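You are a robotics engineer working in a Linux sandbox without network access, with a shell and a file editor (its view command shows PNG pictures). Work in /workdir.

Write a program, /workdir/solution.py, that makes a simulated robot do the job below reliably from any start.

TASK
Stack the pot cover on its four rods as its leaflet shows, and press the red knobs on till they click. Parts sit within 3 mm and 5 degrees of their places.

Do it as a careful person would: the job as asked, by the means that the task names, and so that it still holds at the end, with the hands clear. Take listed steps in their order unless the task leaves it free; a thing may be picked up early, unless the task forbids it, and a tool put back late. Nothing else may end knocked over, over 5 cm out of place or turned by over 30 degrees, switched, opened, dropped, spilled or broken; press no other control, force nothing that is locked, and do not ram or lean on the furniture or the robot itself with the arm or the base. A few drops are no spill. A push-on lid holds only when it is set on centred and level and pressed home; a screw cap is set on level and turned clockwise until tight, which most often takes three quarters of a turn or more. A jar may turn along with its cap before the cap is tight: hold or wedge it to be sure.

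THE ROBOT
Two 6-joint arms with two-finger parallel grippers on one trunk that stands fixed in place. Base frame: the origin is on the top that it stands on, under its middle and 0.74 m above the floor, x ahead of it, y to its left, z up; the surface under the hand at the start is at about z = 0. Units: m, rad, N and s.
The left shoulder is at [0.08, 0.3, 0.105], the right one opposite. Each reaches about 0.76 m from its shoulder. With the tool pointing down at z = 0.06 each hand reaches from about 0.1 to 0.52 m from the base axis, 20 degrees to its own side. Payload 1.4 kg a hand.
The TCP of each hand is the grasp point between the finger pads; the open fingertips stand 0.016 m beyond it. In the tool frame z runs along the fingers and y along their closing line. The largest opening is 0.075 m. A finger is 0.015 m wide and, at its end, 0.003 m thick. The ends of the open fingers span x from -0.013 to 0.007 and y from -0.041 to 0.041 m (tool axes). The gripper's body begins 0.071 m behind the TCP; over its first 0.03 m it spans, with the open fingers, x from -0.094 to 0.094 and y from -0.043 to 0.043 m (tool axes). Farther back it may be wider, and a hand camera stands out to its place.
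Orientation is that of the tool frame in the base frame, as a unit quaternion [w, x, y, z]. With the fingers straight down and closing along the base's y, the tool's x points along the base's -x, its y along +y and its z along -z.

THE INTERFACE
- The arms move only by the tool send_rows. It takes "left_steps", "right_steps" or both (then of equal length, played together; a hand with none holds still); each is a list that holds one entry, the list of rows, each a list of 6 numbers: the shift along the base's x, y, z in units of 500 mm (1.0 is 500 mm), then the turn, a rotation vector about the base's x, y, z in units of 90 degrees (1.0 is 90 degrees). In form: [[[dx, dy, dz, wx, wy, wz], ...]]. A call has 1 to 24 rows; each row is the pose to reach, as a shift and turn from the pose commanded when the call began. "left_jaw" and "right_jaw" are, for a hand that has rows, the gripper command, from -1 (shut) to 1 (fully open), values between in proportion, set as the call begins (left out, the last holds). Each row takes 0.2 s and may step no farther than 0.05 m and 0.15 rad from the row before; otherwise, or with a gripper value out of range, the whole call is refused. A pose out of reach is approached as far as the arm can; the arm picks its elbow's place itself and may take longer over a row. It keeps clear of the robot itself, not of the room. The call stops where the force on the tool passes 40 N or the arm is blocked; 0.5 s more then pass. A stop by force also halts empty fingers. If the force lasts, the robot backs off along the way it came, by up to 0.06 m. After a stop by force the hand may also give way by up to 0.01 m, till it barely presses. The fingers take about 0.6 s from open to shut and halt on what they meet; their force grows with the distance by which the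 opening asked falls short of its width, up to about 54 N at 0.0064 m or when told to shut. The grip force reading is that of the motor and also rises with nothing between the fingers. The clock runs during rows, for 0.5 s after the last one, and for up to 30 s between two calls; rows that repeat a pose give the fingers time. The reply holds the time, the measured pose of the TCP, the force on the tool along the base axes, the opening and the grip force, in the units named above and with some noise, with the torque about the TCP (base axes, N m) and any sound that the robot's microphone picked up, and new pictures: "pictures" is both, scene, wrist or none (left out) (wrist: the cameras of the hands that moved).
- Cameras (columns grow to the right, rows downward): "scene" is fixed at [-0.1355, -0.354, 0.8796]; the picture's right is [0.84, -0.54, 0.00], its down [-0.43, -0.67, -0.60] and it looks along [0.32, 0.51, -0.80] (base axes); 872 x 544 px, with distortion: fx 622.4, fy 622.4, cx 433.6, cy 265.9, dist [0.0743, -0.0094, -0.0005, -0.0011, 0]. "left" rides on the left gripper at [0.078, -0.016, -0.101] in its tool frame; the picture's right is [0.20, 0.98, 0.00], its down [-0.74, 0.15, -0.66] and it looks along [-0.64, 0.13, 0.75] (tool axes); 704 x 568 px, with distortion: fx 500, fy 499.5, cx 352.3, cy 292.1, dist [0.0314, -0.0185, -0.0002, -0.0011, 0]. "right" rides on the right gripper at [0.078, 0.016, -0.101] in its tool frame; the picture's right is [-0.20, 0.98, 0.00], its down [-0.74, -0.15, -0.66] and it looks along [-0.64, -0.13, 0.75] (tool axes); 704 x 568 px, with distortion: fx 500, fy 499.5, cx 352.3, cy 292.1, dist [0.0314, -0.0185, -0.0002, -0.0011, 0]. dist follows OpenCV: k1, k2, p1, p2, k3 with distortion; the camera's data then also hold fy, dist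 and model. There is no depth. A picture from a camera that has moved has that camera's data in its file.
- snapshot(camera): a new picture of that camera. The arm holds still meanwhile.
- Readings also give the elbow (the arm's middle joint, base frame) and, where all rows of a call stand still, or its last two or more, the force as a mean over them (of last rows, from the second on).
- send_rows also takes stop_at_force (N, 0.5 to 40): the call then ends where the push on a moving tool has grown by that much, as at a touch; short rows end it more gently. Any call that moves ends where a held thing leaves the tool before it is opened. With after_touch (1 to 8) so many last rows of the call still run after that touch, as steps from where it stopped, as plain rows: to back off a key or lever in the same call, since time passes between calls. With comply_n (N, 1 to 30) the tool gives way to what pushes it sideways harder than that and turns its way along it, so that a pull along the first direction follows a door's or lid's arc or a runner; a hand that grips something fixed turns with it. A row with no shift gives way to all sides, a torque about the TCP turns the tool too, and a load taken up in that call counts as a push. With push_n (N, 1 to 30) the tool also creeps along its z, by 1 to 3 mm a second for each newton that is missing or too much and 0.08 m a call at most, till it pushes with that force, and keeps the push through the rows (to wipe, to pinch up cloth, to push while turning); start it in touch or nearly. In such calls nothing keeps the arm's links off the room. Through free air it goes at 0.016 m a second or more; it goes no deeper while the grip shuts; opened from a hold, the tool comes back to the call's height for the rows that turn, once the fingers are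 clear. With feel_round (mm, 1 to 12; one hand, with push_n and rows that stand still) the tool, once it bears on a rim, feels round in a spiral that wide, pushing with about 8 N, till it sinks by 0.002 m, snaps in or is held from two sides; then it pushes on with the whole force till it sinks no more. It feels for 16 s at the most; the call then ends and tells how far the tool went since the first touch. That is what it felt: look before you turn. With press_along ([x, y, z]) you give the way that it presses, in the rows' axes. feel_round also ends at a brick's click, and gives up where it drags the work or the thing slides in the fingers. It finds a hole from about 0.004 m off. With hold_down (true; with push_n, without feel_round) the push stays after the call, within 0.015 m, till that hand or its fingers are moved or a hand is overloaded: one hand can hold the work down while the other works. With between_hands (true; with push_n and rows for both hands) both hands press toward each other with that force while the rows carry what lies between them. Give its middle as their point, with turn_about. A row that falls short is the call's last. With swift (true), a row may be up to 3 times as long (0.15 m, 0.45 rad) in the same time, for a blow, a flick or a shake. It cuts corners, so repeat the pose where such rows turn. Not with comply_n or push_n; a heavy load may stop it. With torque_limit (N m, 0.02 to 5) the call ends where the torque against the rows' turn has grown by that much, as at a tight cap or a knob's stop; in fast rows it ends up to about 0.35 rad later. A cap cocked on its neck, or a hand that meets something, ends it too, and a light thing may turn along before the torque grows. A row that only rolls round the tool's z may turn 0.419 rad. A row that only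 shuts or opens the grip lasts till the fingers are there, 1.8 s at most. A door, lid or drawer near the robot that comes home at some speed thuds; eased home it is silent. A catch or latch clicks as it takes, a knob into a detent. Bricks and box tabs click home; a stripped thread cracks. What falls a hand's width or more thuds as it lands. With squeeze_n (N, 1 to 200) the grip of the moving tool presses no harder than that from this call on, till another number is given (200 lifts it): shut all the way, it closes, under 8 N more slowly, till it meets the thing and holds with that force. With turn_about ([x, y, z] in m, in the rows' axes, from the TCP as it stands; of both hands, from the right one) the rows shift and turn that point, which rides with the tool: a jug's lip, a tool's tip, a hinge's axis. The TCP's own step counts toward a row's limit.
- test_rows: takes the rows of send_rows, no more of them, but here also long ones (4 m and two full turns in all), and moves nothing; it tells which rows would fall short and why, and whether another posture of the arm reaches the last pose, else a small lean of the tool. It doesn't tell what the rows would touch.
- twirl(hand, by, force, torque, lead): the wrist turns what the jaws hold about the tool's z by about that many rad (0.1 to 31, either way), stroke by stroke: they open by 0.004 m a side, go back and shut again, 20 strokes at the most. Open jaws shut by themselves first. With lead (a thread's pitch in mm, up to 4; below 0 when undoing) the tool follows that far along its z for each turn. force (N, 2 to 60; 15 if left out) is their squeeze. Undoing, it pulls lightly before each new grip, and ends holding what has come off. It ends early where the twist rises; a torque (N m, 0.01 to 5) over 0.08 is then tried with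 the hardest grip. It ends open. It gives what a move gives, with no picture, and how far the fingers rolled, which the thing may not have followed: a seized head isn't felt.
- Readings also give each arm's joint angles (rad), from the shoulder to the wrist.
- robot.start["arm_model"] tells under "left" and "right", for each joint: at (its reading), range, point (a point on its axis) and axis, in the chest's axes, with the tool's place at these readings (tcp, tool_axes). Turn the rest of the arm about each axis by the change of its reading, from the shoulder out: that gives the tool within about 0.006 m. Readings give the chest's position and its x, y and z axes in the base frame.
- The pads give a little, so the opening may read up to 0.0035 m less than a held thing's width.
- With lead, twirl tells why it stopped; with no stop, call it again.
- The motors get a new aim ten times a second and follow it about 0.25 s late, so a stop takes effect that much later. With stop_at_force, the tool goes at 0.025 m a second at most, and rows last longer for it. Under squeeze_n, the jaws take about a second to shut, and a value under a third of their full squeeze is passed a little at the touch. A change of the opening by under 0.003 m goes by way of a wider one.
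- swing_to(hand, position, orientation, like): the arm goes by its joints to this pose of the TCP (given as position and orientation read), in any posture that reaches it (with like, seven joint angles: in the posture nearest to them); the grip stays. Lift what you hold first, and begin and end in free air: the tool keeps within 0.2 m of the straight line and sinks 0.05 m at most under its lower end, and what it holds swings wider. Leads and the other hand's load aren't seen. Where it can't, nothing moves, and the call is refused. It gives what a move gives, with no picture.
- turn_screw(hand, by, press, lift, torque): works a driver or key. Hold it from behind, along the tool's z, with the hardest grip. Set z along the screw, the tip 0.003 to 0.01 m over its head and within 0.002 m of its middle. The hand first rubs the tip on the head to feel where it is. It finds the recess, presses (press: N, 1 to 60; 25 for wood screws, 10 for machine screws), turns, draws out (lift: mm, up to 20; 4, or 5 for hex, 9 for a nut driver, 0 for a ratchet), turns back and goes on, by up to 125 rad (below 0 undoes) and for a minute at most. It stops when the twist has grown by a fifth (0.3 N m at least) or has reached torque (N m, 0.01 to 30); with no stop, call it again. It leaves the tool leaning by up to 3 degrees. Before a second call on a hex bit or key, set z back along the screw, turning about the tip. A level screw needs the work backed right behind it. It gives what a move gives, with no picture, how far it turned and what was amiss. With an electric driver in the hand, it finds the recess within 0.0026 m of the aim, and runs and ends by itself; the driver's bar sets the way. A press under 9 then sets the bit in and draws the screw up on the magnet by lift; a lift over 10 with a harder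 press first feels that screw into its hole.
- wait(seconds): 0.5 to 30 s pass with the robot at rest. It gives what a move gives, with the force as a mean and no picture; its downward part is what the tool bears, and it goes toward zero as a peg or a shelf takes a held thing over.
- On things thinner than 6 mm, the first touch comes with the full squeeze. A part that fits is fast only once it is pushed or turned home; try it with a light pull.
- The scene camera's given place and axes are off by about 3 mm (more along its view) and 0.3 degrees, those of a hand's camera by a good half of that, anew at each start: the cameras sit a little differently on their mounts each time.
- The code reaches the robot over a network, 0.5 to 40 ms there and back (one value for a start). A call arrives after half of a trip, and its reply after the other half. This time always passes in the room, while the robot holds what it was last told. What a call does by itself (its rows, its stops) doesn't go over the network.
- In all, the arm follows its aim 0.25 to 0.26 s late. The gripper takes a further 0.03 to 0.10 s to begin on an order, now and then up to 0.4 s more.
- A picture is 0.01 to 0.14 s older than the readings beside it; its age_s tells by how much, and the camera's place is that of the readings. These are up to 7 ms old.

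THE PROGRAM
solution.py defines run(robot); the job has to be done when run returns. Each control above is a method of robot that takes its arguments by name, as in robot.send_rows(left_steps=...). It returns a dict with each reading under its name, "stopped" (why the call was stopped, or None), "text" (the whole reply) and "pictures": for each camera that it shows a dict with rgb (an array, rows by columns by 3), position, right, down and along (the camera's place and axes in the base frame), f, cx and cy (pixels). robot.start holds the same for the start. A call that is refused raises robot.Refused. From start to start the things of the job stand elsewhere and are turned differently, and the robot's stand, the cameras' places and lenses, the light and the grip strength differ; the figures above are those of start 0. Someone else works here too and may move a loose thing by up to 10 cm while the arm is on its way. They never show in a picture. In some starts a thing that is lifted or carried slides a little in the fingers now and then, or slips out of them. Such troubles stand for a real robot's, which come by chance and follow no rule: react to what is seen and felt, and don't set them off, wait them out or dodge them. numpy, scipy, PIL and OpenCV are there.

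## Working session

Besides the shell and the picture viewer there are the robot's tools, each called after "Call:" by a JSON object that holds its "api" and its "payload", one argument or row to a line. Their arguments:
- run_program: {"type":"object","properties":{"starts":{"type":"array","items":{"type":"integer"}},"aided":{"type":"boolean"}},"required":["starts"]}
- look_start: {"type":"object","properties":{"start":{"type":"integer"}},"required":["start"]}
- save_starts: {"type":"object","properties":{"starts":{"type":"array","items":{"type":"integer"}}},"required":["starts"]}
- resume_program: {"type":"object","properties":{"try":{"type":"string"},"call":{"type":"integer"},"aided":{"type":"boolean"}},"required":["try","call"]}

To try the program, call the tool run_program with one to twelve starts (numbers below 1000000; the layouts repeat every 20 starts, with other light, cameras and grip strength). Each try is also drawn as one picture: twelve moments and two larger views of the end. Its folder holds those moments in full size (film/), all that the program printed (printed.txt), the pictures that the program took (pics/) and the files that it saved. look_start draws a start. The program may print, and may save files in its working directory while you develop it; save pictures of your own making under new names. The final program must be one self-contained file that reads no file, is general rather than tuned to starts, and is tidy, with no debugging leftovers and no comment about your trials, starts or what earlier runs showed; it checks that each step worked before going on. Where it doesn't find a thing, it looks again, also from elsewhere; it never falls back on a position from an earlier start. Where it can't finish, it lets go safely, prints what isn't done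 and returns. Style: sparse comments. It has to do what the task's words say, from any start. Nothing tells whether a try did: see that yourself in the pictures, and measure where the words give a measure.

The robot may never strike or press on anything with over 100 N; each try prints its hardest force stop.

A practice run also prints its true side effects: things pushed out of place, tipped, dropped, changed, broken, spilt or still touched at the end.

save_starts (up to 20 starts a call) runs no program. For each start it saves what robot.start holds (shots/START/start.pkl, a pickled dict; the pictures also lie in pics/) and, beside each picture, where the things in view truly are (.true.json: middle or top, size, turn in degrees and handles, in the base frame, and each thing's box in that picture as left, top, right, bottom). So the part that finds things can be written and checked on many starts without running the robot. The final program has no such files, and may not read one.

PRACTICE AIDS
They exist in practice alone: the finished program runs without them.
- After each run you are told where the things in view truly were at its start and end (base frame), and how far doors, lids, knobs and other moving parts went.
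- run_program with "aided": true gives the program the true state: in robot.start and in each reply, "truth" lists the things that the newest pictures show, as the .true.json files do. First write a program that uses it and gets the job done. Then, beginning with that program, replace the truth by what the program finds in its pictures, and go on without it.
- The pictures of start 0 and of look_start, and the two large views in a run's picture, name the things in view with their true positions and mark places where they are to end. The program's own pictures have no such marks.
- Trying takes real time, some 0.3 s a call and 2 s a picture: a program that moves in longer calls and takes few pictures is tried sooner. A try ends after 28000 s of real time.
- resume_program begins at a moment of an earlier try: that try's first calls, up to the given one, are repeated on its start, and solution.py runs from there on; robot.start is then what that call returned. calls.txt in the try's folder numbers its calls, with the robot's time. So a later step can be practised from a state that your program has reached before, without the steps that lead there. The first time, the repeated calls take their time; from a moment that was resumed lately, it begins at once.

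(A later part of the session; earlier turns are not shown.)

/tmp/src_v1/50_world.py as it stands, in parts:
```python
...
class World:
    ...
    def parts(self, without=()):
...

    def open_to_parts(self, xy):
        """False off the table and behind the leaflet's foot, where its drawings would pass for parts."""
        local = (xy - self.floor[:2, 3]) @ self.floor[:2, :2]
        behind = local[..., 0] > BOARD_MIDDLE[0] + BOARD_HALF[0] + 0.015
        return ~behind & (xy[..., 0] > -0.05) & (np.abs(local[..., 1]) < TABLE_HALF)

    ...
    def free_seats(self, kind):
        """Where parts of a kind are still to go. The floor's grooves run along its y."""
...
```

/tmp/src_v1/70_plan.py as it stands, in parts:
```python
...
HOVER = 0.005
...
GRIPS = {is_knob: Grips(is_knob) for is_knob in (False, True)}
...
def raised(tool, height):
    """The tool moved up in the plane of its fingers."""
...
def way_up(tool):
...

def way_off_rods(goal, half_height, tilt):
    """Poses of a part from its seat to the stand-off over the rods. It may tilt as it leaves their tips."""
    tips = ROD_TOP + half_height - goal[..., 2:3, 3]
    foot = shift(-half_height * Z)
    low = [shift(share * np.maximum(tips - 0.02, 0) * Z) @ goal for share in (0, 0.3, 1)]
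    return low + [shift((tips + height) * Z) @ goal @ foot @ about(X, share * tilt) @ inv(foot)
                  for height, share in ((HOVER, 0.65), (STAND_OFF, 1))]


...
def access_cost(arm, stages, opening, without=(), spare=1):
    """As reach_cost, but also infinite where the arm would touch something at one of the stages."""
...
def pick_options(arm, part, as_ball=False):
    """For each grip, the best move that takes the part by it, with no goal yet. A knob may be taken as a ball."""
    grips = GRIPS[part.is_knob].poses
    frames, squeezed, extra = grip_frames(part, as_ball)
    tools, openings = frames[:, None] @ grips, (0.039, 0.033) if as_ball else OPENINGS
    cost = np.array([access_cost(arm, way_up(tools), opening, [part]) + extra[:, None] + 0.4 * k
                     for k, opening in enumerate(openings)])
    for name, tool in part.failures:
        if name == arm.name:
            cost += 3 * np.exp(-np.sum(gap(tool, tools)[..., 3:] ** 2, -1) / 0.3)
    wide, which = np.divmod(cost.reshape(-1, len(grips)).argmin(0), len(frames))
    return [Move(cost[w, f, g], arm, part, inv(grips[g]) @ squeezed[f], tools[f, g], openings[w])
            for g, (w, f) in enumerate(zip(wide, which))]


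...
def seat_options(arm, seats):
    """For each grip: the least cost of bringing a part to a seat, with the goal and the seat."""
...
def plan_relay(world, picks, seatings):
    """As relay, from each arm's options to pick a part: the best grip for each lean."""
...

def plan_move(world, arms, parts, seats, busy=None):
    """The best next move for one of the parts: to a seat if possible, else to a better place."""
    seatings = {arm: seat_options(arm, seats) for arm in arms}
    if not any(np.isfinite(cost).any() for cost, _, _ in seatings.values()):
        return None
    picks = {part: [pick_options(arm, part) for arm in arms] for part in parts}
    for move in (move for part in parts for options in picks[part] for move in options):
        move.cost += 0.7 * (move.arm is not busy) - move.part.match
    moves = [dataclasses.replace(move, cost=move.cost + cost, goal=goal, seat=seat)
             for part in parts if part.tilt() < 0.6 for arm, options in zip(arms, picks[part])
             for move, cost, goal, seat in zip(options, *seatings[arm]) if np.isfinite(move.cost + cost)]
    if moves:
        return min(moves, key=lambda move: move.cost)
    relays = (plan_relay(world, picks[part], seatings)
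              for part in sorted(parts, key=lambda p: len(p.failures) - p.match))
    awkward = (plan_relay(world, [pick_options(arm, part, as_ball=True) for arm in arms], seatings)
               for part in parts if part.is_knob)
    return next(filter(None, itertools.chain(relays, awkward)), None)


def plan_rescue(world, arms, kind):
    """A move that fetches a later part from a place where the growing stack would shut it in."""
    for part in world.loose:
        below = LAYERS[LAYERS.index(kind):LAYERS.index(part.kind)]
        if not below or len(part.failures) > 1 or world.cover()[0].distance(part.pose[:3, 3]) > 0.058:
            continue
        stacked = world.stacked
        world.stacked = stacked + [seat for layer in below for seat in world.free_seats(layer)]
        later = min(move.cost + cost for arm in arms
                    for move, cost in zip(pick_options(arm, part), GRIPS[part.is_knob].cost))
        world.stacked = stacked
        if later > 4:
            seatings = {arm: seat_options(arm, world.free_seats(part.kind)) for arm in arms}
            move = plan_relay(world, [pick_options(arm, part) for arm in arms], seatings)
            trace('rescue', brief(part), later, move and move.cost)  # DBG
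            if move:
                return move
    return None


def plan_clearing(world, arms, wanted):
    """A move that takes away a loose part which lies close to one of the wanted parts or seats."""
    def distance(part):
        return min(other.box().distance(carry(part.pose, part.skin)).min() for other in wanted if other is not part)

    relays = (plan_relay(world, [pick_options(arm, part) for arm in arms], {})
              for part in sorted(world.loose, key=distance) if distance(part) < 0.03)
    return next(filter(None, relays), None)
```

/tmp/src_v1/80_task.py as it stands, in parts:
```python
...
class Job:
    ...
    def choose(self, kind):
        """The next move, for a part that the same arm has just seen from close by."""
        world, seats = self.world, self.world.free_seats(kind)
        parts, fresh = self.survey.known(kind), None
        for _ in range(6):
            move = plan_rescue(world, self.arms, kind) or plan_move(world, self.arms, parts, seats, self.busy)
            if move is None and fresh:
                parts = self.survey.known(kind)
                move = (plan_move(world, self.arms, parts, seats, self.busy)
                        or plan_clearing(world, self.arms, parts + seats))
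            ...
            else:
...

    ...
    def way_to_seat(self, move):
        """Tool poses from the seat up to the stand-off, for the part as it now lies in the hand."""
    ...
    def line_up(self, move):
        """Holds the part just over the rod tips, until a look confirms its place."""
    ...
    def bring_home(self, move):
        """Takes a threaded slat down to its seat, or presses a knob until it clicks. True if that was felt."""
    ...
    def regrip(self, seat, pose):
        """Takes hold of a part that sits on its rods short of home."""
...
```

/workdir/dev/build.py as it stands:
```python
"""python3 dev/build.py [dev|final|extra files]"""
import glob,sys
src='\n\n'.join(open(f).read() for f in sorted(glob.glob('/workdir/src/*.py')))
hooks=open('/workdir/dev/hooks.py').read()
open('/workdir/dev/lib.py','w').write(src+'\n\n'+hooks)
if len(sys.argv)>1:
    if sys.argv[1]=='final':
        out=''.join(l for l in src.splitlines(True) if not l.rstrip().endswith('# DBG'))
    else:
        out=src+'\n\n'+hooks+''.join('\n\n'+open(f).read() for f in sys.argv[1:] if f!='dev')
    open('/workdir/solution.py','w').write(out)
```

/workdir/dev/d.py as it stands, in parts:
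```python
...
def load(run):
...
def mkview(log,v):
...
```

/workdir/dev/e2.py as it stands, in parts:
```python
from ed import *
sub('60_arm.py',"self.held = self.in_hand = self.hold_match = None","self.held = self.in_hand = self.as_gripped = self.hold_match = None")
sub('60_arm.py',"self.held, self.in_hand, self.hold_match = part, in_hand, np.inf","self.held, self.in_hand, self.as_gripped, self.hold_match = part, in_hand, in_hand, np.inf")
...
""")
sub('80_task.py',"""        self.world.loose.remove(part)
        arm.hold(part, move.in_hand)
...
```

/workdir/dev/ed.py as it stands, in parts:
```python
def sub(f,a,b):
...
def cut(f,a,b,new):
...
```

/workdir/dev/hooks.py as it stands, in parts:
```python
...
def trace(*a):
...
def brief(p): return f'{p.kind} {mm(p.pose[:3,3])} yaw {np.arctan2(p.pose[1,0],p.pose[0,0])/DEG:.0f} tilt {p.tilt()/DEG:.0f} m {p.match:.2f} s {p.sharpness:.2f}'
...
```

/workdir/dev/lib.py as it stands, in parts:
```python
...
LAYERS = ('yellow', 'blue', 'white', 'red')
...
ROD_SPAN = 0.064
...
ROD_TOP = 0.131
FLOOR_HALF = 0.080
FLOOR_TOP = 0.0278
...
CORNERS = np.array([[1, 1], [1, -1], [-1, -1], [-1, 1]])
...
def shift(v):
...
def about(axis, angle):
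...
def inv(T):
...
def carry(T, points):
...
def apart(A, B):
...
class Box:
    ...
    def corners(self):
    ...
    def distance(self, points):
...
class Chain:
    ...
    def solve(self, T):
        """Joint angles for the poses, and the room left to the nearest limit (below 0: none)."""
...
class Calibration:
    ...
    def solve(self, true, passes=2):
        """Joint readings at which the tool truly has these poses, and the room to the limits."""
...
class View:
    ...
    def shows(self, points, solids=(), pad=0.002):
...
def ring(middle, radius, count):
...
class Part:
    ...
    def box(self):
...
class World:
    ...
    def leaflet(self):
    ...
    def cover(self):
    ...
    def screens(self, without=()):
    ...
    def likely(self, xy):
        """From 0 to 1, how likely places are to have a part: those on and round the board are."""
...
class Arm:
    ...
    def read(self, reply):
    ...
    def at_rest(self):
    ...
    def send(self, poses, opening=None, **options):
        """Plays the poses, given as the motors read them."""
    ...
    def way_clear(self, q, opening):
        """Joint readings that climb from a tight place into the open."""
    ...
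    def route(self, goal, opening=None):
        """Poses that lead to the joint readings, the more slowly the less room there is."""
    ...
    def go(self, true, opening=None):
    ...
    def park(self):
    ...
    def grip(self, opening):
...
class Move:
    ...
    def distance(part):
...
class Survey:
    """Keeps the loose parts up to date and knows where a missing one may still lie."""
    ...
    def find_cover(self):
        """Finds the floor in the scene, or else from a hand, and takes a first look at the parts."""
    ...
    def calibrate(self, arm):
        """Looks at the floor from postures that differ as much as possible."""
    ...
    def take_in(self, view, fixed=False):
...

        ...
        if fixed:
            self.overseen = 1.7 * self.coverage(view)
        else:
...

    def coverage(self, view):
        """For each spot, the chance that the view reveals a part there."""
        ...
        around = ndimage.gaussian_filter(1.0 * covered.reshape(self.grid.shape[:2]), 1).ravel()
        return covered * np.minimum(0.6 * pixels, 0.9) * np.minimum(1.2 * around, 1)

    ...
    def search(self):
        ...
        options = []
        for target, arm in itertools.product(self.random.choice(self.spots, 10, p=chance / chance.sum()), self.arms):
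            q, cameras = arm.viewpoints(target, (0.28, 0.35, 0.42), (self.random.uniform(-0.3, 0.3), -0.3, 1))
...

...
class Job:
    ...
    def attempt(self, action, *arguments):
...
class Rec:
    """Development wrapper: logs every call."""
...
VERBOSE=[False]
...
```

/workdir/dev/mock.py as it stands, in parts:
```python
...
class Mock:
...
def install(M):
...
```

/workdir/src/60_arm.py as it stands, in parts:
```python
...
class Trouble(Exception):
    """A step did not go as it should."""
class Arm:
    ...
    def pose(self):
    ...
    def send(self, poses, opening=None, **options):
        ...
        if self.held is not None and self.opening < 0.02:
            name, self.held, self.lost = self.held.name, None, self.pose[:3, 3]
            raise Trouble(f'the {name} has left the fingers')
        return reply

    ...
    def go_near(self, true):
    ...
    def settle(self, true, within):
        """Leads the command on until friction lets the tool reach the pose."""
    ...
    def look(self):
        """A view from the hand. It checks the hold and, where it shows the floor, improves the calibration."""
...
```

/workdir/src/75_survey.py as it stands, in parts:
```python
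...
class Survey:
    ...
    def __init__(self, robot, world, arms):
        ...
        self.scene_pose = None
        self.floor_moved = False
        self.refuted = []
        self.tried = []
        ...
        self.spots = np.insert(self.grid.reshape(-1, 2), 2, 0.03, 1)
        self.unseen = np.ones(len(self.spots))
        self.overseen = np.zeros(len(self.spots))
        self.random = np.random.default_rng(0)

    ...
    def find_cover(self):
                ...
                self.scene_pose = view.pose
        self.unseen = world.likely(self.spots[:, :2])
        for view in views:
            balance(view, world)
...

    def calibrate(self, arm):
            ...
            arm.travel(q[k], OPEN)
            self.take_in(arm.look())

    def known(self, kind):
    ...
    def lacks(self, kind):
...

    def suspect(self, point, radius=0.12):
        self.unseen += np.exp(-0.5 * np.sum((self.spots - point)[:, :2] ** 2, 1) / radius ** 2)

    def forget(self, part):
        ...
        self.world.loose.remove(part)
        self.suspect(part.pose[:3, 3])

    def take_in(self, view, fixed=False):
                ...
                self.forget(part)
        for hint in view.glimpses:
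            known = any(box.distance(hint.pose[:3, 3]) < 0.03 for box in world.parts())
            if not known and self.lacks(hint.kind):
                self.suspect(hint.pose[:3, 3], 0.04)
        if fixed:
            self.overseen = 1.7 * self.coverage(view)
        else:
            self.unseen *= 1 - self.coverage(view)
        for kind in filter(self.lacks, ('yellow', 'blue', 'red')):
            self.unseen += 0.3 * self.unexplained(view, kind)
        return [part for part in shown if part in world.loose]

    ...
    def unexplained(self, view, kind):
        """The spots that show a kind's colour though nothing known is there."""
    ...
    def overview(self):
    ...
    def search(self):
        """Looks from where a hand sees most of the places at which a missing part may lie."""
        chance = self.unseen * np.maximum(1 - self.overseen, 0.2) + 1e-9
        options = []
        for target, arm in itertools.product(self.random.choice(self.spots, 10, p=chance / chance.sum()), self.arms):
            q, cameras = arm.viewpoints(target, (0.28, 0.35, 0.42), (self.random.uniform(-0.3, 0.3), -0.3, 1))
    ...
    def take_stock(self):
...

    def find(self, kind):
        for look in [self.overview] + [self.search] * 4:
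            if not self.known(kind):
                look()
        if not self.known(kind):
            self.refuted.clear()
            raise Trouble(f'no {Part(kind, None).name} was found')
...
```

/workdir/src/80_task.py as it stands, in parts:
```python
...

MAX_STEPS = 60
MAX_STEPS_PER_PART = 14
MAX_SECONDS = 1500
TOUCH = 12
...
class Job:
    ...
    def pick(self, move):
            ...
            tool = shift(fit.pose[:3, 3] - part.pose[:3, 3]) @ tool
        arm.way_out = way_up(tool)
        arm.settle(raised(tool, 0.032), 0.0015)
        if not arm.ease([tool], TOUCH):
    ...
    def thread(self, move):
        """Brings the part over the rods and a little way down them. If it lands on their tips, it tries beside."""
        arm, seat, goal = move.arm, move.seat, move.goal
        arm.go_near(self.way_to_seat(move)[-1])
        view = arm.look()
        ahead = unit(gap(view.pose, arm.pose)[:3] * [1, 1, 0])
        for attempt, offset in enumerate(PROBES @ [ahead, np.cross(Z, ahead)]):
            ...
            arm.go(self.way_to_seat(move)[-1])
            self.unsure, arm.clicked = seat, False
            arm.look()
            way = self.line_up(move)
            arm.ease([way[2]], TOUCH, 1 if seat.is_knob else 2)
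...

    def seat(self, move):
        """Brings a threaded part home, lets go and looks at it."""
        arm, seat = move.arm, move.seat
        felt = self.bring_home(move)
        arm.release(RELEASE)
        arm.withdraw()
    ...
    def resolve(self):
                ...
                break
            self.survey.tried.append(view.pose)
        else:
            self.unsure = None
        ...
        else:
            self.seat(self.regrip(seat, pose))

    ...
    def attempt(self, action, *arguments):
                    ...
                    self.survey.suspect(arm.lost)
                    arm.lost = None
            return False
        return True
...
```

```bash
cd /workdir/dev; cat > tsearch.py <<'EOF'
"""How many searches until each true part gets a good view, when nothing is recognised of it."""
import sys,importlib
arg=sys.argv[1].split(':');sys.modules['lib']=importlib.import_module(arg[0])
from mock import *
out=[];maps=[]
for seed in eval(arg[1]):
    VERBOSE[0]=False
    M=Mock(seed,False);install(M);lib.print=lambda *a:None
    rec=Rec(M);job=Job(rec);S=job.survey;t0=time.time()
    S.find_cover()
    for a in job.arms: S.calibrate(a)
    W=job.world
    ok=(W.likely(S.spots[:,:2])>.25)&(S.spots[:,0]>.1)
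    for b in W.cover()+W.MAST+[W.leaflet()]+[a.at_rest()[0] for a in job.arms]: ok&=b.distance(S.spots)>.03
    first=np.full(len(S.spots),30.)
    n=[0];take=S.take_in
    def take_in(view,fixed=False):
        px=view.focal[0]/np.linalg.norm(S.spots-view.eye,axis=1)/1000
        sh=np.mean([view.shows(S.spots+o,W.screens(W.loose)) for o in np.vstack([ring([0,0,-.01],r,6)[:,:3] for r in(.02,.06)])],0)
        first[(px>1.25)&(sh>.7)&(first>n[0])]=n[0]
        return take(view,fixed)
    S.take_in=take_in;ts=M.t
    for k in range(20):
        n[0]=k+1;job.attempt(S.search)
    f=first[ok];out.append([np.mean(f<=k) for k in(4,8,12,16,20)])
    print(arg[0],seed,np.round(out[-1],2),'sim',round(M.t-ts),'cpu',round(time.time()-t0),flush=True)
    g=np.where(ok,first,-1).reshape(S.grid.shape[:2])
    if len(arg)>2:
        for row in (g if g.shape[0]<g.shape[1] else g.T)[::-1,::-1]: print(''.join(' .' if v<0 else ' #' if v==30 else f'{int(v):2d}' for v in row))
print(arg[0],'mean',np.round(np.mean(out,0),3))
EOF
cd /workdir; python3 dev/build.py; cp dev/lib.py dev/lib_old.py; cd dev; cat par.sh; bash par.sh dev/tsearch.py "lib:[10]:v" "lib:[4]:v"
```

```text
#!/bin/bash
# par.sh script argA argB
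export OMP_NUM_THREADS=1 OPENBLAS_NUM_THREADS=1
cd /workdir; (timeout 560 python3 $1 $2 > /tmp/a.txt 2>&1 &  timeout 560 python3 $1 $3 > /tmp/b.txt 2>&1; wait); cat /tmp/a.txt /tmp/b.txt; date
lib 10 [0.44 0.68 0.82 0.88 0.89] sim 114 cpu 17
 . . . . . . . . . . . . . . . . . . . . . . . . . . . . . . . . . . . . . . . . . . . . . . .
 . . . . . . . . . . . . . . . . . . . . . . . . . . . . . . . . . . . . . . . . . . . . . . .
 . . . . . . . . . . . # 9 9 9 9 4 4 . . . . . . . . . . . . . . . . . . . . . # # # # # # # .
 . . . . . . . . . . . # 9 4 4 4 4 4 4 4 4 4 4131313131313131313131111111111 # # # # # # # # .
 . . . . . . . . . . . # # 4 4 4 4 4 4 4 4 4 4131313131313131313111010101111 # 1 1 # # # # # .
 . . . . . . . . . . . # # 4 4 4 4 4 4 4 4 4 41313 . . . . . . .10101010 6 6 6 6 1 1 1 1 # # .
 . . . . . . . . . . . # 7 4 4 4 4 4 4 4 4 413 213 . . . . . . .101010 6 6 6 6 6 6 1 1 1 1 # .
 . . . . . . . . . . . # 7 9 4 4 7 7 7 7 4 2 2 2 2 . . . . . . .1010 6 6 6 6 6 6 1 1 1 1 1 6 .
 . . . . . . . . . . . 7 7 9 7 7 7 7 7 7 2 2 2 2 2 . . . . . . . #10 6 1 1 1 1 1 1 1 1 1 1 6 .
 . . . . . . . . . . . 7 7 7 7 7 7 7 7 2 2 2 2 2 2 . . . . . . . #11 6 1 1 1 1 1 1 1 1 1 5 5 .
 . . . . . . . . . . . 7 7 7 7 7 7 7 2 2 2 2 2 2 2 . . . . . . . # # 6 1 1 1 1 1 1 1 1 1 5 5 .
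 . . . . . . . . . . . 7 7 7 7 7 7 7 2 2 2 2 2 2 2 . . . . . . . # # 6 1 1 1 1 1 1 1 1 1 5 5 .
 . . . . . . . . . . . 7 7 7 7 7 7 7 2 2 2 2 21812 . . . . . . .10101010 3 3 1 1 1 1 1 5 5 5 .
 . . . . . . . . . . .20 7 7 7 7 7 7 2 2 2 2 8 8121212121212 # #101010 3 3 3 3 1 1 1 1 3 5 5 .
 . . . . . . . . . . . . 7 7 7 7 7 7 2 2 2 2 8 8121212121212 # # # . 3 3 3 3 3 3 1 1 3 3 3 . .
 . . . . . . . . . . . . . . . 7 7 7 2 2 2 2 2 2121212121212 # # . . . #141414 3 1 1 3 3 3 . .
 . . . . . . . . . . . . . . . . . . . . . . . . . . . . . . . . . . . . . . . . . . . . . . .
 . . . . . . . . . . . . . . . . . . . . . . . . . . . . . . . . . . . . . . . . . . . . . . .
 . . . . . . . . . . . . . . . . . . . . . . . . . . . . . . . . . . . . . . . . . . . . . . .
lib mean [0.443 0.679 0.816 0.881 0.886]
lib 4 [0.34 0.55 0.7  0.79 0.84] sim 123 cpu 17
 . . . . . . . . . . . . . . . . . . . . . . . . . . . . . . . . . . . . . . . . . . . . . . .
 . . . . . . . . . . . . . . . . . . . . . . . . . . . . . . . . . . . . . . . . . . . . . . .
 . . . . . . . . # #1616161616 . . . . . . . . . . . . . . . . . . . . # # # # # # # . . . . .
 . . . . . . . . #16161616161616 6 6 6 6 6 617171717171717 9 # # # # # # # # # # # # . . . . .
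 . . . . . . . . #16161616161616 6 6 6 6 6 6 61717171717 9 9 9 # # # # # # # #18 8 8 . . . . .
 . . . . . . . . # 5 5 5161616 6 6 6 6 6 6 # . . . . . . 9 9 9 9 # # # 4 4 4 4 4 4 4 . . . . .
 . . . . . . . . 5 5 5 5 5 5 # 6 6 6 616 1 1 . . . . . . . 9 9 9 9 # 4 4 4 4 4 4 4 4 . . . . .
 . . . . . . . . 5 5 5 5 5 5 5 6 6 612 1 1 2 . . . . . . . 9 9 9 9 4 4 4 4 4 4 4 4 4 . . . . .
 . . . . . . . . 5 5 5 5 # # 5 6 3 6 1 1 1 2 . . . . . . . 9 9 9 4 4 4 4 4 4 4 4 4 4 . . . . .
 . . . . . . . . 5 5 5 # #12 5 3 6 1 1 1 1 2 . . . . . . .13 9 9 4 4 4 4 4 4 4 4 4 8 . . . . .
 . . . . . . . . 5 5 # # #12 5 3 6 1 1 1 1 2 . . . . . . .1313 9 4 4 7 7 4 4 4 4 4 4 . . . . .
 . . . . . . . . 5 # # # #12 312 2 1 1 1 1 1 . . . . . . .13 9 9 4 7 7 7 7 4 4 4 4 7 . . . . .
 . . . . . . . . # # # #1212 3 3 2 1 1 1 1 1 . . . . . . 9 9 9 9 9 7 7 7 7 4 4 4 4 4 . . . . .
 . . . . . . . . # # # #1212 3 3 2 2 1 1 1 1111919191111 9 9 9 913 7 718 7 4 4 4 4 4 . . . . .
 . . . . . . . . # # # #12 . 3 3 2 2 2 2 2 211111111111111 9 9 913 .1310 7 7 4 4 410 . . . . .
 . . . . . . . . . # # # . . . 3 3 2 2 2 2 2 2 2 2 2111111131313 . . .1818 7 7 7 7 . . . . . .
 . . . . . . . . . . . . . . . . . . . . . . . . . . . . . . . . . . . . . . . . . . . . . . .
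 . . . . . . . . . . . . . . . . . . . . . . . . . . . . . . . . . . . . . . . . . . . . . . .
 . . . . . . . . . . . . . . . . . . . . . . . . . . . . . . . . . . . . . . . . . . . . . . .
lib mean [0.339 0.548 0.704 0.788 0.837]
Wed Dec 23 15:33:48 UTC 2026
```

```bash
cd /workdir; python3 - <<'EOF'
s=open('dev/lib.py').read()
old="return covered * np.minimum(0.6 * pixels, 0.9) * np.minimum(1.2 * around, 1)"
assert old in s
a=s.replace(old,"return covered * np.minimum(0.35 * pixels ** 2, 0.9) * around ** 2").replace("1.7 * self.coverage(view)","5 * self.coverage(view)")
open('dev/lib_a.py','w').write(a)
b=a.replace("10, p=chance / chance.sum()","20, p=chance / chance.sum()")
open('dev/lib_b.py','w').write(b)
c=a.replace("p=chance / chance.sum()","p=chance ** 0.5 / (chance ** 0.5).sum()")
open('dev/lib_c.py','w').write(c)
EOF
cd dev; bash par.sh dev/tsearch.py "lib:[10,4,1,2,7,13]" "lib_a:[10,4,1,2,7,13]" | grep mean;  bash par.sh dev/tsearch.py "lib_b:[10,4,1,2,7,13]" "lib_c:[10,4,1,2,7,13]" | grep mean
```

```text
lib mean [0.388 0.577 0.733 0.82  0.861]
lib_a mean [0.337 0.589 0.696 0.773 0.851]
lib_b mean [0.318 0.531 0.684 0.806 0.879]
lib_c mean [0.42  0.605 0.723 0.811 0.872]
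```

```bash
cd /workdir; grep -c "no .* was found" runs/01[0-8]_*/printed.txt | grep -v ":0"; cd dev; python3 - <<'EOF'
from d import *
for run in ('018_start210','017_start210'):
    st,log,views=load(run)
    S=Survey(None,None,[]);k=np.linalg.norm(S.spots[:,:2]-[.141,-.373],axis=1).argmin()
    o=[]
    for i,d in enumerate(views[:130]):
        if d['held']: continue
        v,W=mkview(log,d);S.world=W;c=S.coverage(v)[k]
        if c>0: o.append((i,d['cam'],round(float(c),2)))
    print(run,W.likely(S.spots[k,:2]),o)
EOF
```

```text
runs/011_start45/printed.txt:6
runs/014_start35/printed.txt:1
runs/016_start204/printed.txt:2
runs/016_start210/printed.txt:3
runs/017_start210/printed.txt:7
runs/018_start210/printed.txt:5
018_start210 1.0 [(1, 'left', 0.47), (11, 'left', 0.58), (111, 'left', 0.44), (123, 'left', 0.38), (125, 'left', 0.48), (129, 'left', 0.74)]
017_start210 1.0 [(1, 'left', 0.47), (41, 'left', 0.62), (58, 'left', 0.71), (80, 'left', 0.67), (81, 'right', 0.39), (83, 'right', 0.56), (84, 'right', 0.61), (85, 'right', 0.37), (86, 'right', 0.57), (89, 'right', 0.55)]
```

```bash
cd /workdir; cat dev/ed.py; grep -n "ROD_BOXES\|FLOOR_BOX" src/*.py; sed -n '/^class Box/,/^def /p' src/10_geom.py; grep -n "lost\|suspect\|unseen" dev/hooks.py dev/*.py | grep -v "^dev/lib"
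```

```text
def sub(f,a,b):
    f='/workdir/src/'+f if '/' not in f else f
    s=open(f).read(); assert s.count(a)==1,(f,s.count(a),a[:80]); open(f,'w').write(s.replace(a,b))
def cut(f,a,b,new):
    f='/workdir/src/'+f if '/' not in f else f
    s=open(f).read(); i=s.index(a); j=s.index(b,i+1) if b else len(s); open(f,'w').write(s[:i]+new+s[j:])
src/40_floor.py:19:FLOOR_BOX = Box.spanning([-FLOOR_HALF, -FLOOR_HALF, -0.05], [FLOOR_HALF, FLOOR_HALF, FLOOR_TOP])
src/40_floor.py:20:ROD_BOXES = [Box.spanning([*c * ROD_SPAN - ROD_RADIUS, 0], [*c * ROD_SPAN + ROD_RADIUS, ROD_TOP])
src/40_floor.py:22:FLOOR_SOLIDS = np.array([box.corners() for box in [FLOOR_BOX] + ROD_BOXES])
src/50_world.py:91:        return [Box(self.floor @ box.pose, box.half) for box in [FLOOR_BOX] + ROD_BOXES]
class Box:
    def __init__(self, pose, half):
        self.pose = pose
        self.half = np.asarray(half, float)

    @classmethod
    def spanning(cls, low, high, frame=np.eye(4)):
        low, high = np.array(low, float), np.array(high, float)
        return cls(frame @ shift((low + high) / 2), np.abs(high - low) / 2)

    def corners(self):
        return carry(self.pose, np.array(list(itertools.product((-1, 1), repeat=3))) * self.half)

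    def distance(self, points):
        pose = self.pose.astype(points.dtype)
        d = np.abs((points - pose[:3, 3]) @ pose[:3, :3]) - self.half.astype(points.dtype)
        out = np.maximum(d, 0)
        inner = np.maximum(np.maximum(d[..., 0], d[..., 1]), d[..., 2])
        return np.sqrt(np.einsum('...i,...i', out, out)) + np.minimum(inner, 0)


FACES = np.array([[0, 1, 3, 2], [4, 5, 7, 6], [0, 1, 5, 4], [2, 3, 7, 6], [0, 2, 6, 4], [1, 3, 7, 5]])


def hidden_by(solids, eye, points, pad=0.0):
```

```bash
cd /workdir/dev; python3 - <<'EOF'
from ed import *
# world
sub('50_world.py','''    def open_to_parts(self, xy):''','''    def over_cover(self, part):
        points = carry(inv(self.floor) @ part.pose, part.skin)
        return ((np.abs(points[:, :2]).max(1) < FLOOR_HALF) & (points[:, 2] > FLOOR_TOP)).any()

    def on_a_rod(self, part):
        rods = np.array([[*corner * ROD_SPAN, z] for corner in CORNERS for z in np.linspace(FLOOR_TOP, ROD_TOP, 20)])
        return part.box().distance(carry(self.floor, rods)).min() < -0.004

    def open_to_parts(self, xy):''')
# plan
sub('70_plan.py','''def way_off_rods(goal''','''def way_to_lift(world, part, tool):
    """As way_up, but straight up past the rods' tips if the part has fallen over one."""
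    if not world.on_a_rod(part):
        return way_up(tool)
    height = ROD_TOP + HOVER - part.box().corners()[:, 2].min()
    return [shift(share * height * Z) @ tool for share in (0, 0.25, 0.6, 1)]


def way_off_rods(goal''')
sub('70_plan.py','''    cost = np.array([access_cost(arm, way_up(tools), opening, [part]) + extra[:, None] + 0.4 * k
''','''    stages = way_to_lift(arm.world, part, tools)
    cost = np.array([access_cost(arm, stages, opening, [part]) + extra[:, None] + 0.4 * k
''')
cut('70_plan.py','def plan_rescue(','def plan_clearing(','''def gets_shut_in(world, arms, part, kind):
    """Whether a part would be out of reach once the layers from this kind up to its own are stacked."""
    below = LAYERS[LAYERS.index(kind):LAYERS.index(part.kind)]
    if not below or len(part.failures) > 1 or world.cover()[0].distance(part.pose[:3, 3]) > 0.058:
        return False
    stacked = world.stacked
    world.stacked = stacked + [seat for layer in below for seat in world.free_seats(layer)]
    later = min(move.cost + cost for arm in arms
                for move, cost in zip(pick_options(arm, part), GRIPS[part.is_knob].cost))
    world.stacked = stacked
    return later > 4


def plan_rescue(world, arms, kind):
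    """A move for a part that cannot wait: it lies in the way of the stack, or the stack would shut it in."""
    for part in sorted(world.loose, key=lambda part: -part.pose[2, 3]):
        if world.over_cover(part) or gets_shut_in(world, arms, part, kind):
            seats = world.free_seats(part.kind)
            if part.kind == kind:
                move = plan_move(world, arms, [part], seats)
            else:
                picks = [pick_options(arm, part) for arm in arms]
                move = plan_relay(world, picks, {arm: seat_options(arm, seats) for arm in arms})
            trace('rescue', brief(part), move and move.cost)  # DBG
            if move:
                return move
    return None


''')
# arm
sub('60_arm.py','''            name, self.held, self.lost = self.held.name, None, self.pose[:3, 3]
            raise Trouble(f'the {name} has left the fingers')''','''            self.held, self.lost = None, Part(self.held.kind, self.pose)
            raise Trouble(f'the {self.lost.name} has left the fingers')''')
# survey
sub('75_survey.py','''        self.floor_moved = False
''','''        self.floor_moved = self.upset = False
''')
sub('75_survey.py','''        self.unseen = np.ones(len(self.spots))
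''','''        self.unseen = {}
''')
sub('75_survey.py','''        self.unseen = world.likely(self.spots[:, :2])
''','''        self.unseen = {kind: world.likely(self.spots[:, :2]) for kind in LAYERS}
''')
sub('75_survey.py','''    def suspect(self, point, radius=0.12):
        self.unseen += np.exp(-0.5 * np.sum((self.spots - point)[:, :2] ** 2, 1) / radius ** 2)
''','''    def suspect(self, part, radius=0.12):
        self.unseen[part.kind] += np.exp(-0.5 * np.sum((self.spots[:, :2] - part.pose[:2, 3]) ** 2, 1) / radius ** 2)
''')
sub('75_survey.py','''        self.suspect(part.pose[:3, 3])
''','''        self.suspect(part, 0.12 if part.certain else 0.06)
''')
cut('75_survey.py','''        for hint in view.glimpses:''','''        return [part for part in shown''','''        for hint in view.glimpses:
            if self.lacks(hint.kind) and all(box.distance(hint.pose[:3, 3]) > 0.03 for box in world.parts()):
                self.suspect(hint, 0.04)
        coverage = self.coverage(view)
        if fixed:
            self.overseen, coverage = 4 * coverage, 0
        for kind in LAYERS:
            self.unseen[kind] *= 1 - coverage
            if kind != 'white' and self.lacks(kind):
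                self.unseen[kind] += 0.3 * self.unexplained(view, kind)
''')
sub('75_survey.py','''np.minimum(0.6 * pixels, 0.9)''','''np.minimum(0.38 * pixels ** 2, 0.85)''')
sub('75_survey.py','''        chance = self.unseen * np.maximum(1 - self.overseen, 0.2) + 1e-9
        options = []
        for target, arm in itertools.product(self.random.choice(self.spots, 10, p=chance / chance.sum()), self.arms):''','''        chance = sum(self.unseen[kind] for kind in filter(self.lacks, LAYERS)) * np.maximum(1 - self.overseen, 0.2)
        odds, options = np.sqrt(chance) + 1e-9, []
        for target, arm in itertools.product(self.random.choice(self.spots, 14, p=odds / odds.sum()), self.arms):''')
sub('75_survey.py','''    def find(self, kind):
''','''    def find(self, kind):
        if self.upset:
            self.upset = False
            self.overview()
            self.take_stock()
''')
# task
sub('80_task.py','''MAX_STEPS = 60
MAX_STEPS_PER_PART = 14
MAX_SECONDS = 1500''','''MAX_STEPS = 80
MAX_STEPS_PER_PART = 20
MAX_SECONDS = 1800''')
sub('80_task.py','''        arm.way_out = way_up(tool)
        arm.settle(raised(tool, 0.032), 0.0015)''','''        arm.way_out = way_to_lift(self.world, part, tool)
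        arm.settle(raised(tool, 0.032), 0.0015)''')
sub('80_task.py','''        arm, seat, goal = move.arm, move.seat, move.goal
        arm.go_near(self.way_to_seat(move)[-1])
        view = arm.look()''','''        arm, seat, goal = move.arm, move.seat, move.goal
        arm.go_near(self.way_to_seat(move)[-1])
        self.unsure, arm.clicked = seat, False
        view = arm.look()''')
sub('80_task.py','''            self.unsure, arm.clicked = seat, False
            arm.look()
''','''            arm.look()
''')
sub('80_task.py','''    def seat(self, move):
        """Brings a threaded part home, lets go and looks at it."""
        arm, seat = move.arm, move.seat
        felt = self.bring_home(move)
''','''    def seat(self, move, regripped=False):
        """Brings a threaded part home, lets go and looks at it. A slat that is stopped twice is taken off again."""
        arm, seat = move.arm, move.seat
        felt = self.bring_home(move)
        if regripped and not seat.is_knob and apart(arm.pose @ arm.in_hand, seat.pose) > 0.012:
            move.part.failures.append((arm.name, arm.pose))
            self.survey.upset = True
            raise Trouble(f'something keeps the {seat.name} from its seat')
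''')
sub('80_task.py','''            self.seat(self.regrip(seat, pose))''','''            self.seat(self.regrip(seat, pose), regripped=True)''')
sub('80_task.py','''            self.survey.tried.append(view.pose)
        else:''','''            self.survey.take_in(view)
            self.survey.tried.append(view.pose)
        else:''')
sub('80_task.py','''                    arm.lost = None
''','''                    self.survey.upset, arm.lost = True, None
''')
EOF
cd /workdir; python3 dev/build.py; sed -i 's/S.take_in=take_in;ts=M.t/S.take_in=take_in;ts=M.t;S.lacks=lambda k:k=="white"/' dev/tsearch.py; bash dev/par.sh dev/tsearch.py "lib:[10,4,1]" "lib:[2,7,13]"; grep -n "1100" dev/hooks.py
```

```text
lib 10 [0.44 0.68 0.79 0.83 0.9 ] sim 124 cpu 22
lib 4 [0.29 0.53 0.74 0.77 0.9 ] sim 102 cpu 21
lib 1 [0.26 0.56 0.71 0.78 0.93] sim 131 cpu 21
lib mean [0.328 0.589 0.747 0.791 0.91 ]
lib 2 [0.46 0.65 0.78 0.88 0.91] sim 101 cpu 22
lib 7 [0.44 0.66 0.79 0.93 0.94] sim 111 cpu 21
lib 13 [0.46 0.73 0.84 0.91 0.95] sim 98 cpu 21
lib mean [0.454 0.682 0.801 0.904 0.935]
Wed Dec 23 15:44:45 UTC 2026
12:            if time.time()-s.t0>LIMIT or s.t>1100: raise RuntimeError('watchdog')
```

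```bash
cd /workdir/dev; python3 - <<'EOF'
from ed import *
sub('70_plan.py','def plan_rescue(world, arms, kind):','def plan_rescue(world, arms, kind, busy):')
sub('70_plan.py','plan_move(world, arms, [part], seats)','plan_move(world, arms, [part], seats, busy)')
sub('70_plan.py','def plan_move(world, arms, parts, seats, busy=None):','def plan_move(world, arms, parts, seats, busy):')
sub('80_task.py','''            move = plan_rescue(world, self.arms, kind) or plan_move(world, self.arms, parts, seats, self.busy)
''','''            move = (plan_rescue(world, self.arms, kind, self.busy)
                    or plan_move(world, self.arms, parts, seats, self.busy))
''')
sub('/workdir/dev/hooks.py','s.t>1100','s.t>1500')
EOF
cat > inject.py <<'EOF'
_thread=Job.thread
RNG=np.random.default_rng();DROPS=[]
def thread(self,move):
    arm=move.arm
    if not move.part.is_knob and RNG.random()<.4 and len(DROPS)<3:
        arm.other.park()
        if RNG.random()<.45:
            # over the rods, turned about one of them
            goal=move.goal;pivot=goal@shift([ROD_SPAN*RNG.choice([-1,1]),0,0])
            move.goal=pivot@about(Z,RNG.choice([0,-.25,.25,-.1,.1]))@inv(pivot)@goal
            try:
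                arm.go_near(self.way_to_seat(move)[-1]);self.unsure=move.seat;arm.look();arm.go(self.way_to_seat(move)[-1]);arm.look();self.line_up(move)
            finally: move.goal=goal
        else:
            poses=arm.route(arm.way_clear(arm.calibration.solve(self.way_to_seat(move)[-1])[0],arm.opening)[-1])
            near=np.flatnonzero(np.linalg.norm(poses[:,:2,3]-self.world.floor[:2,3],axis=1)<.17)
            k=(RNG.choice(near) if RNG.random()<.8 and len(near) else RNG.integers(len(poses)))+1
            for c in np.array_split(poses[:k],-(-k//24)): arm.send(c)
        DROPS.append(1);trace('INJECTED DROP',brief(Part(move.part.kind,arm.pose@arm.in_hand)))
        arm.grip(.05);arm.grip(0)
    _thread(self,move)
Job.thread=thread
EOF
cd /workdir; python3 dev/build.py; bash dev/par.sh dev/mock.py "[41,10,57]" "[203,46,4]"; python3 dev/build.py dev dev/inject.py; cat dev/hooks.py | head -30
```

```text
41 10 sim 321 cpu 33 pics 71 [] ['the knob has left the fingers.']
10 10 sim 389 cpu 45 pics 77 [] []
57 10 sim 472 cpu 44 pics 89 [] ['the yellow slat has left the fingers.', 'the knob has left the fingers.']
203 10 sim 363 cpu 28 pics 74 [] []
46 10 sim 408 cpu 57 pics 83 ['touch -5'] ['the blue slat has left the fingers.', 'the knob has left the fingers.']
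4 10 sim 308 cpu 29 pics 68 [] []
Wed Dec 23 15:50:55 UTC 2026
import pickle, time, traceback
np.set_printoptions(precision=4,suppress=True,linewidth=200)
LIMIT=6000
class Rec:
    """Development wrapper: logs every call."""
    now=None
    def __init__(s, robot):
        s.r=robot; s.start=robot.start; s.Refused=robot.Refused; s.log=[]; s.t0=time.time(); s.wait=0
        s.lines=[]; s.views=[]; s.t=0; Rec.now=s; s.npic=0
    def __getattr__(s,name):
        def call(**kw):
            if time.time()-s.t0>LIMIT or s.t>1500: raise RuntimeError('watchdog')
            t=time.time(); r=getattr(s.r,name)(**kw); s.wait+=time.time()-t
            s.t=r.get('time_s',s.t); s.last=r
            s.log.append((name,kw,{**r,'pictures':{c:{k:v for k,v in p.items() if k!='rgb'} for c,p in r['pictures'].items()}},time.time()-t))
            for l in r.get('text','').split('\n'):
                if 'leant' in l or 'out of reach' in l: trace('   NOTE:',l)
            if r.get('stopped'): trace('   stopped:',r['stopped'])
            for k in r:
                if ('sound' in k or 'heard' in k) and r[k]: trace('   sound:',k,r[k])
            return r
        return call
    def save(s,extra=None):
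        pickle.dump((s.start,s.log,s.views),open('log.pkl','wb'))
        open('trace.txt','w').write('\n'.join(s.lines)+'\n')
        print('real',round(time.time()-s.t0),'waiting',round(s.wait),'sim',round(s.t),'calls',len(s.log),'views',len(s.views))
VERBOSE=[False]
def trace(*a):
    s=Rec.now
    if s and time.time()-s.t0>LIMIT+60: raise RuntimeError('watchdog')
```

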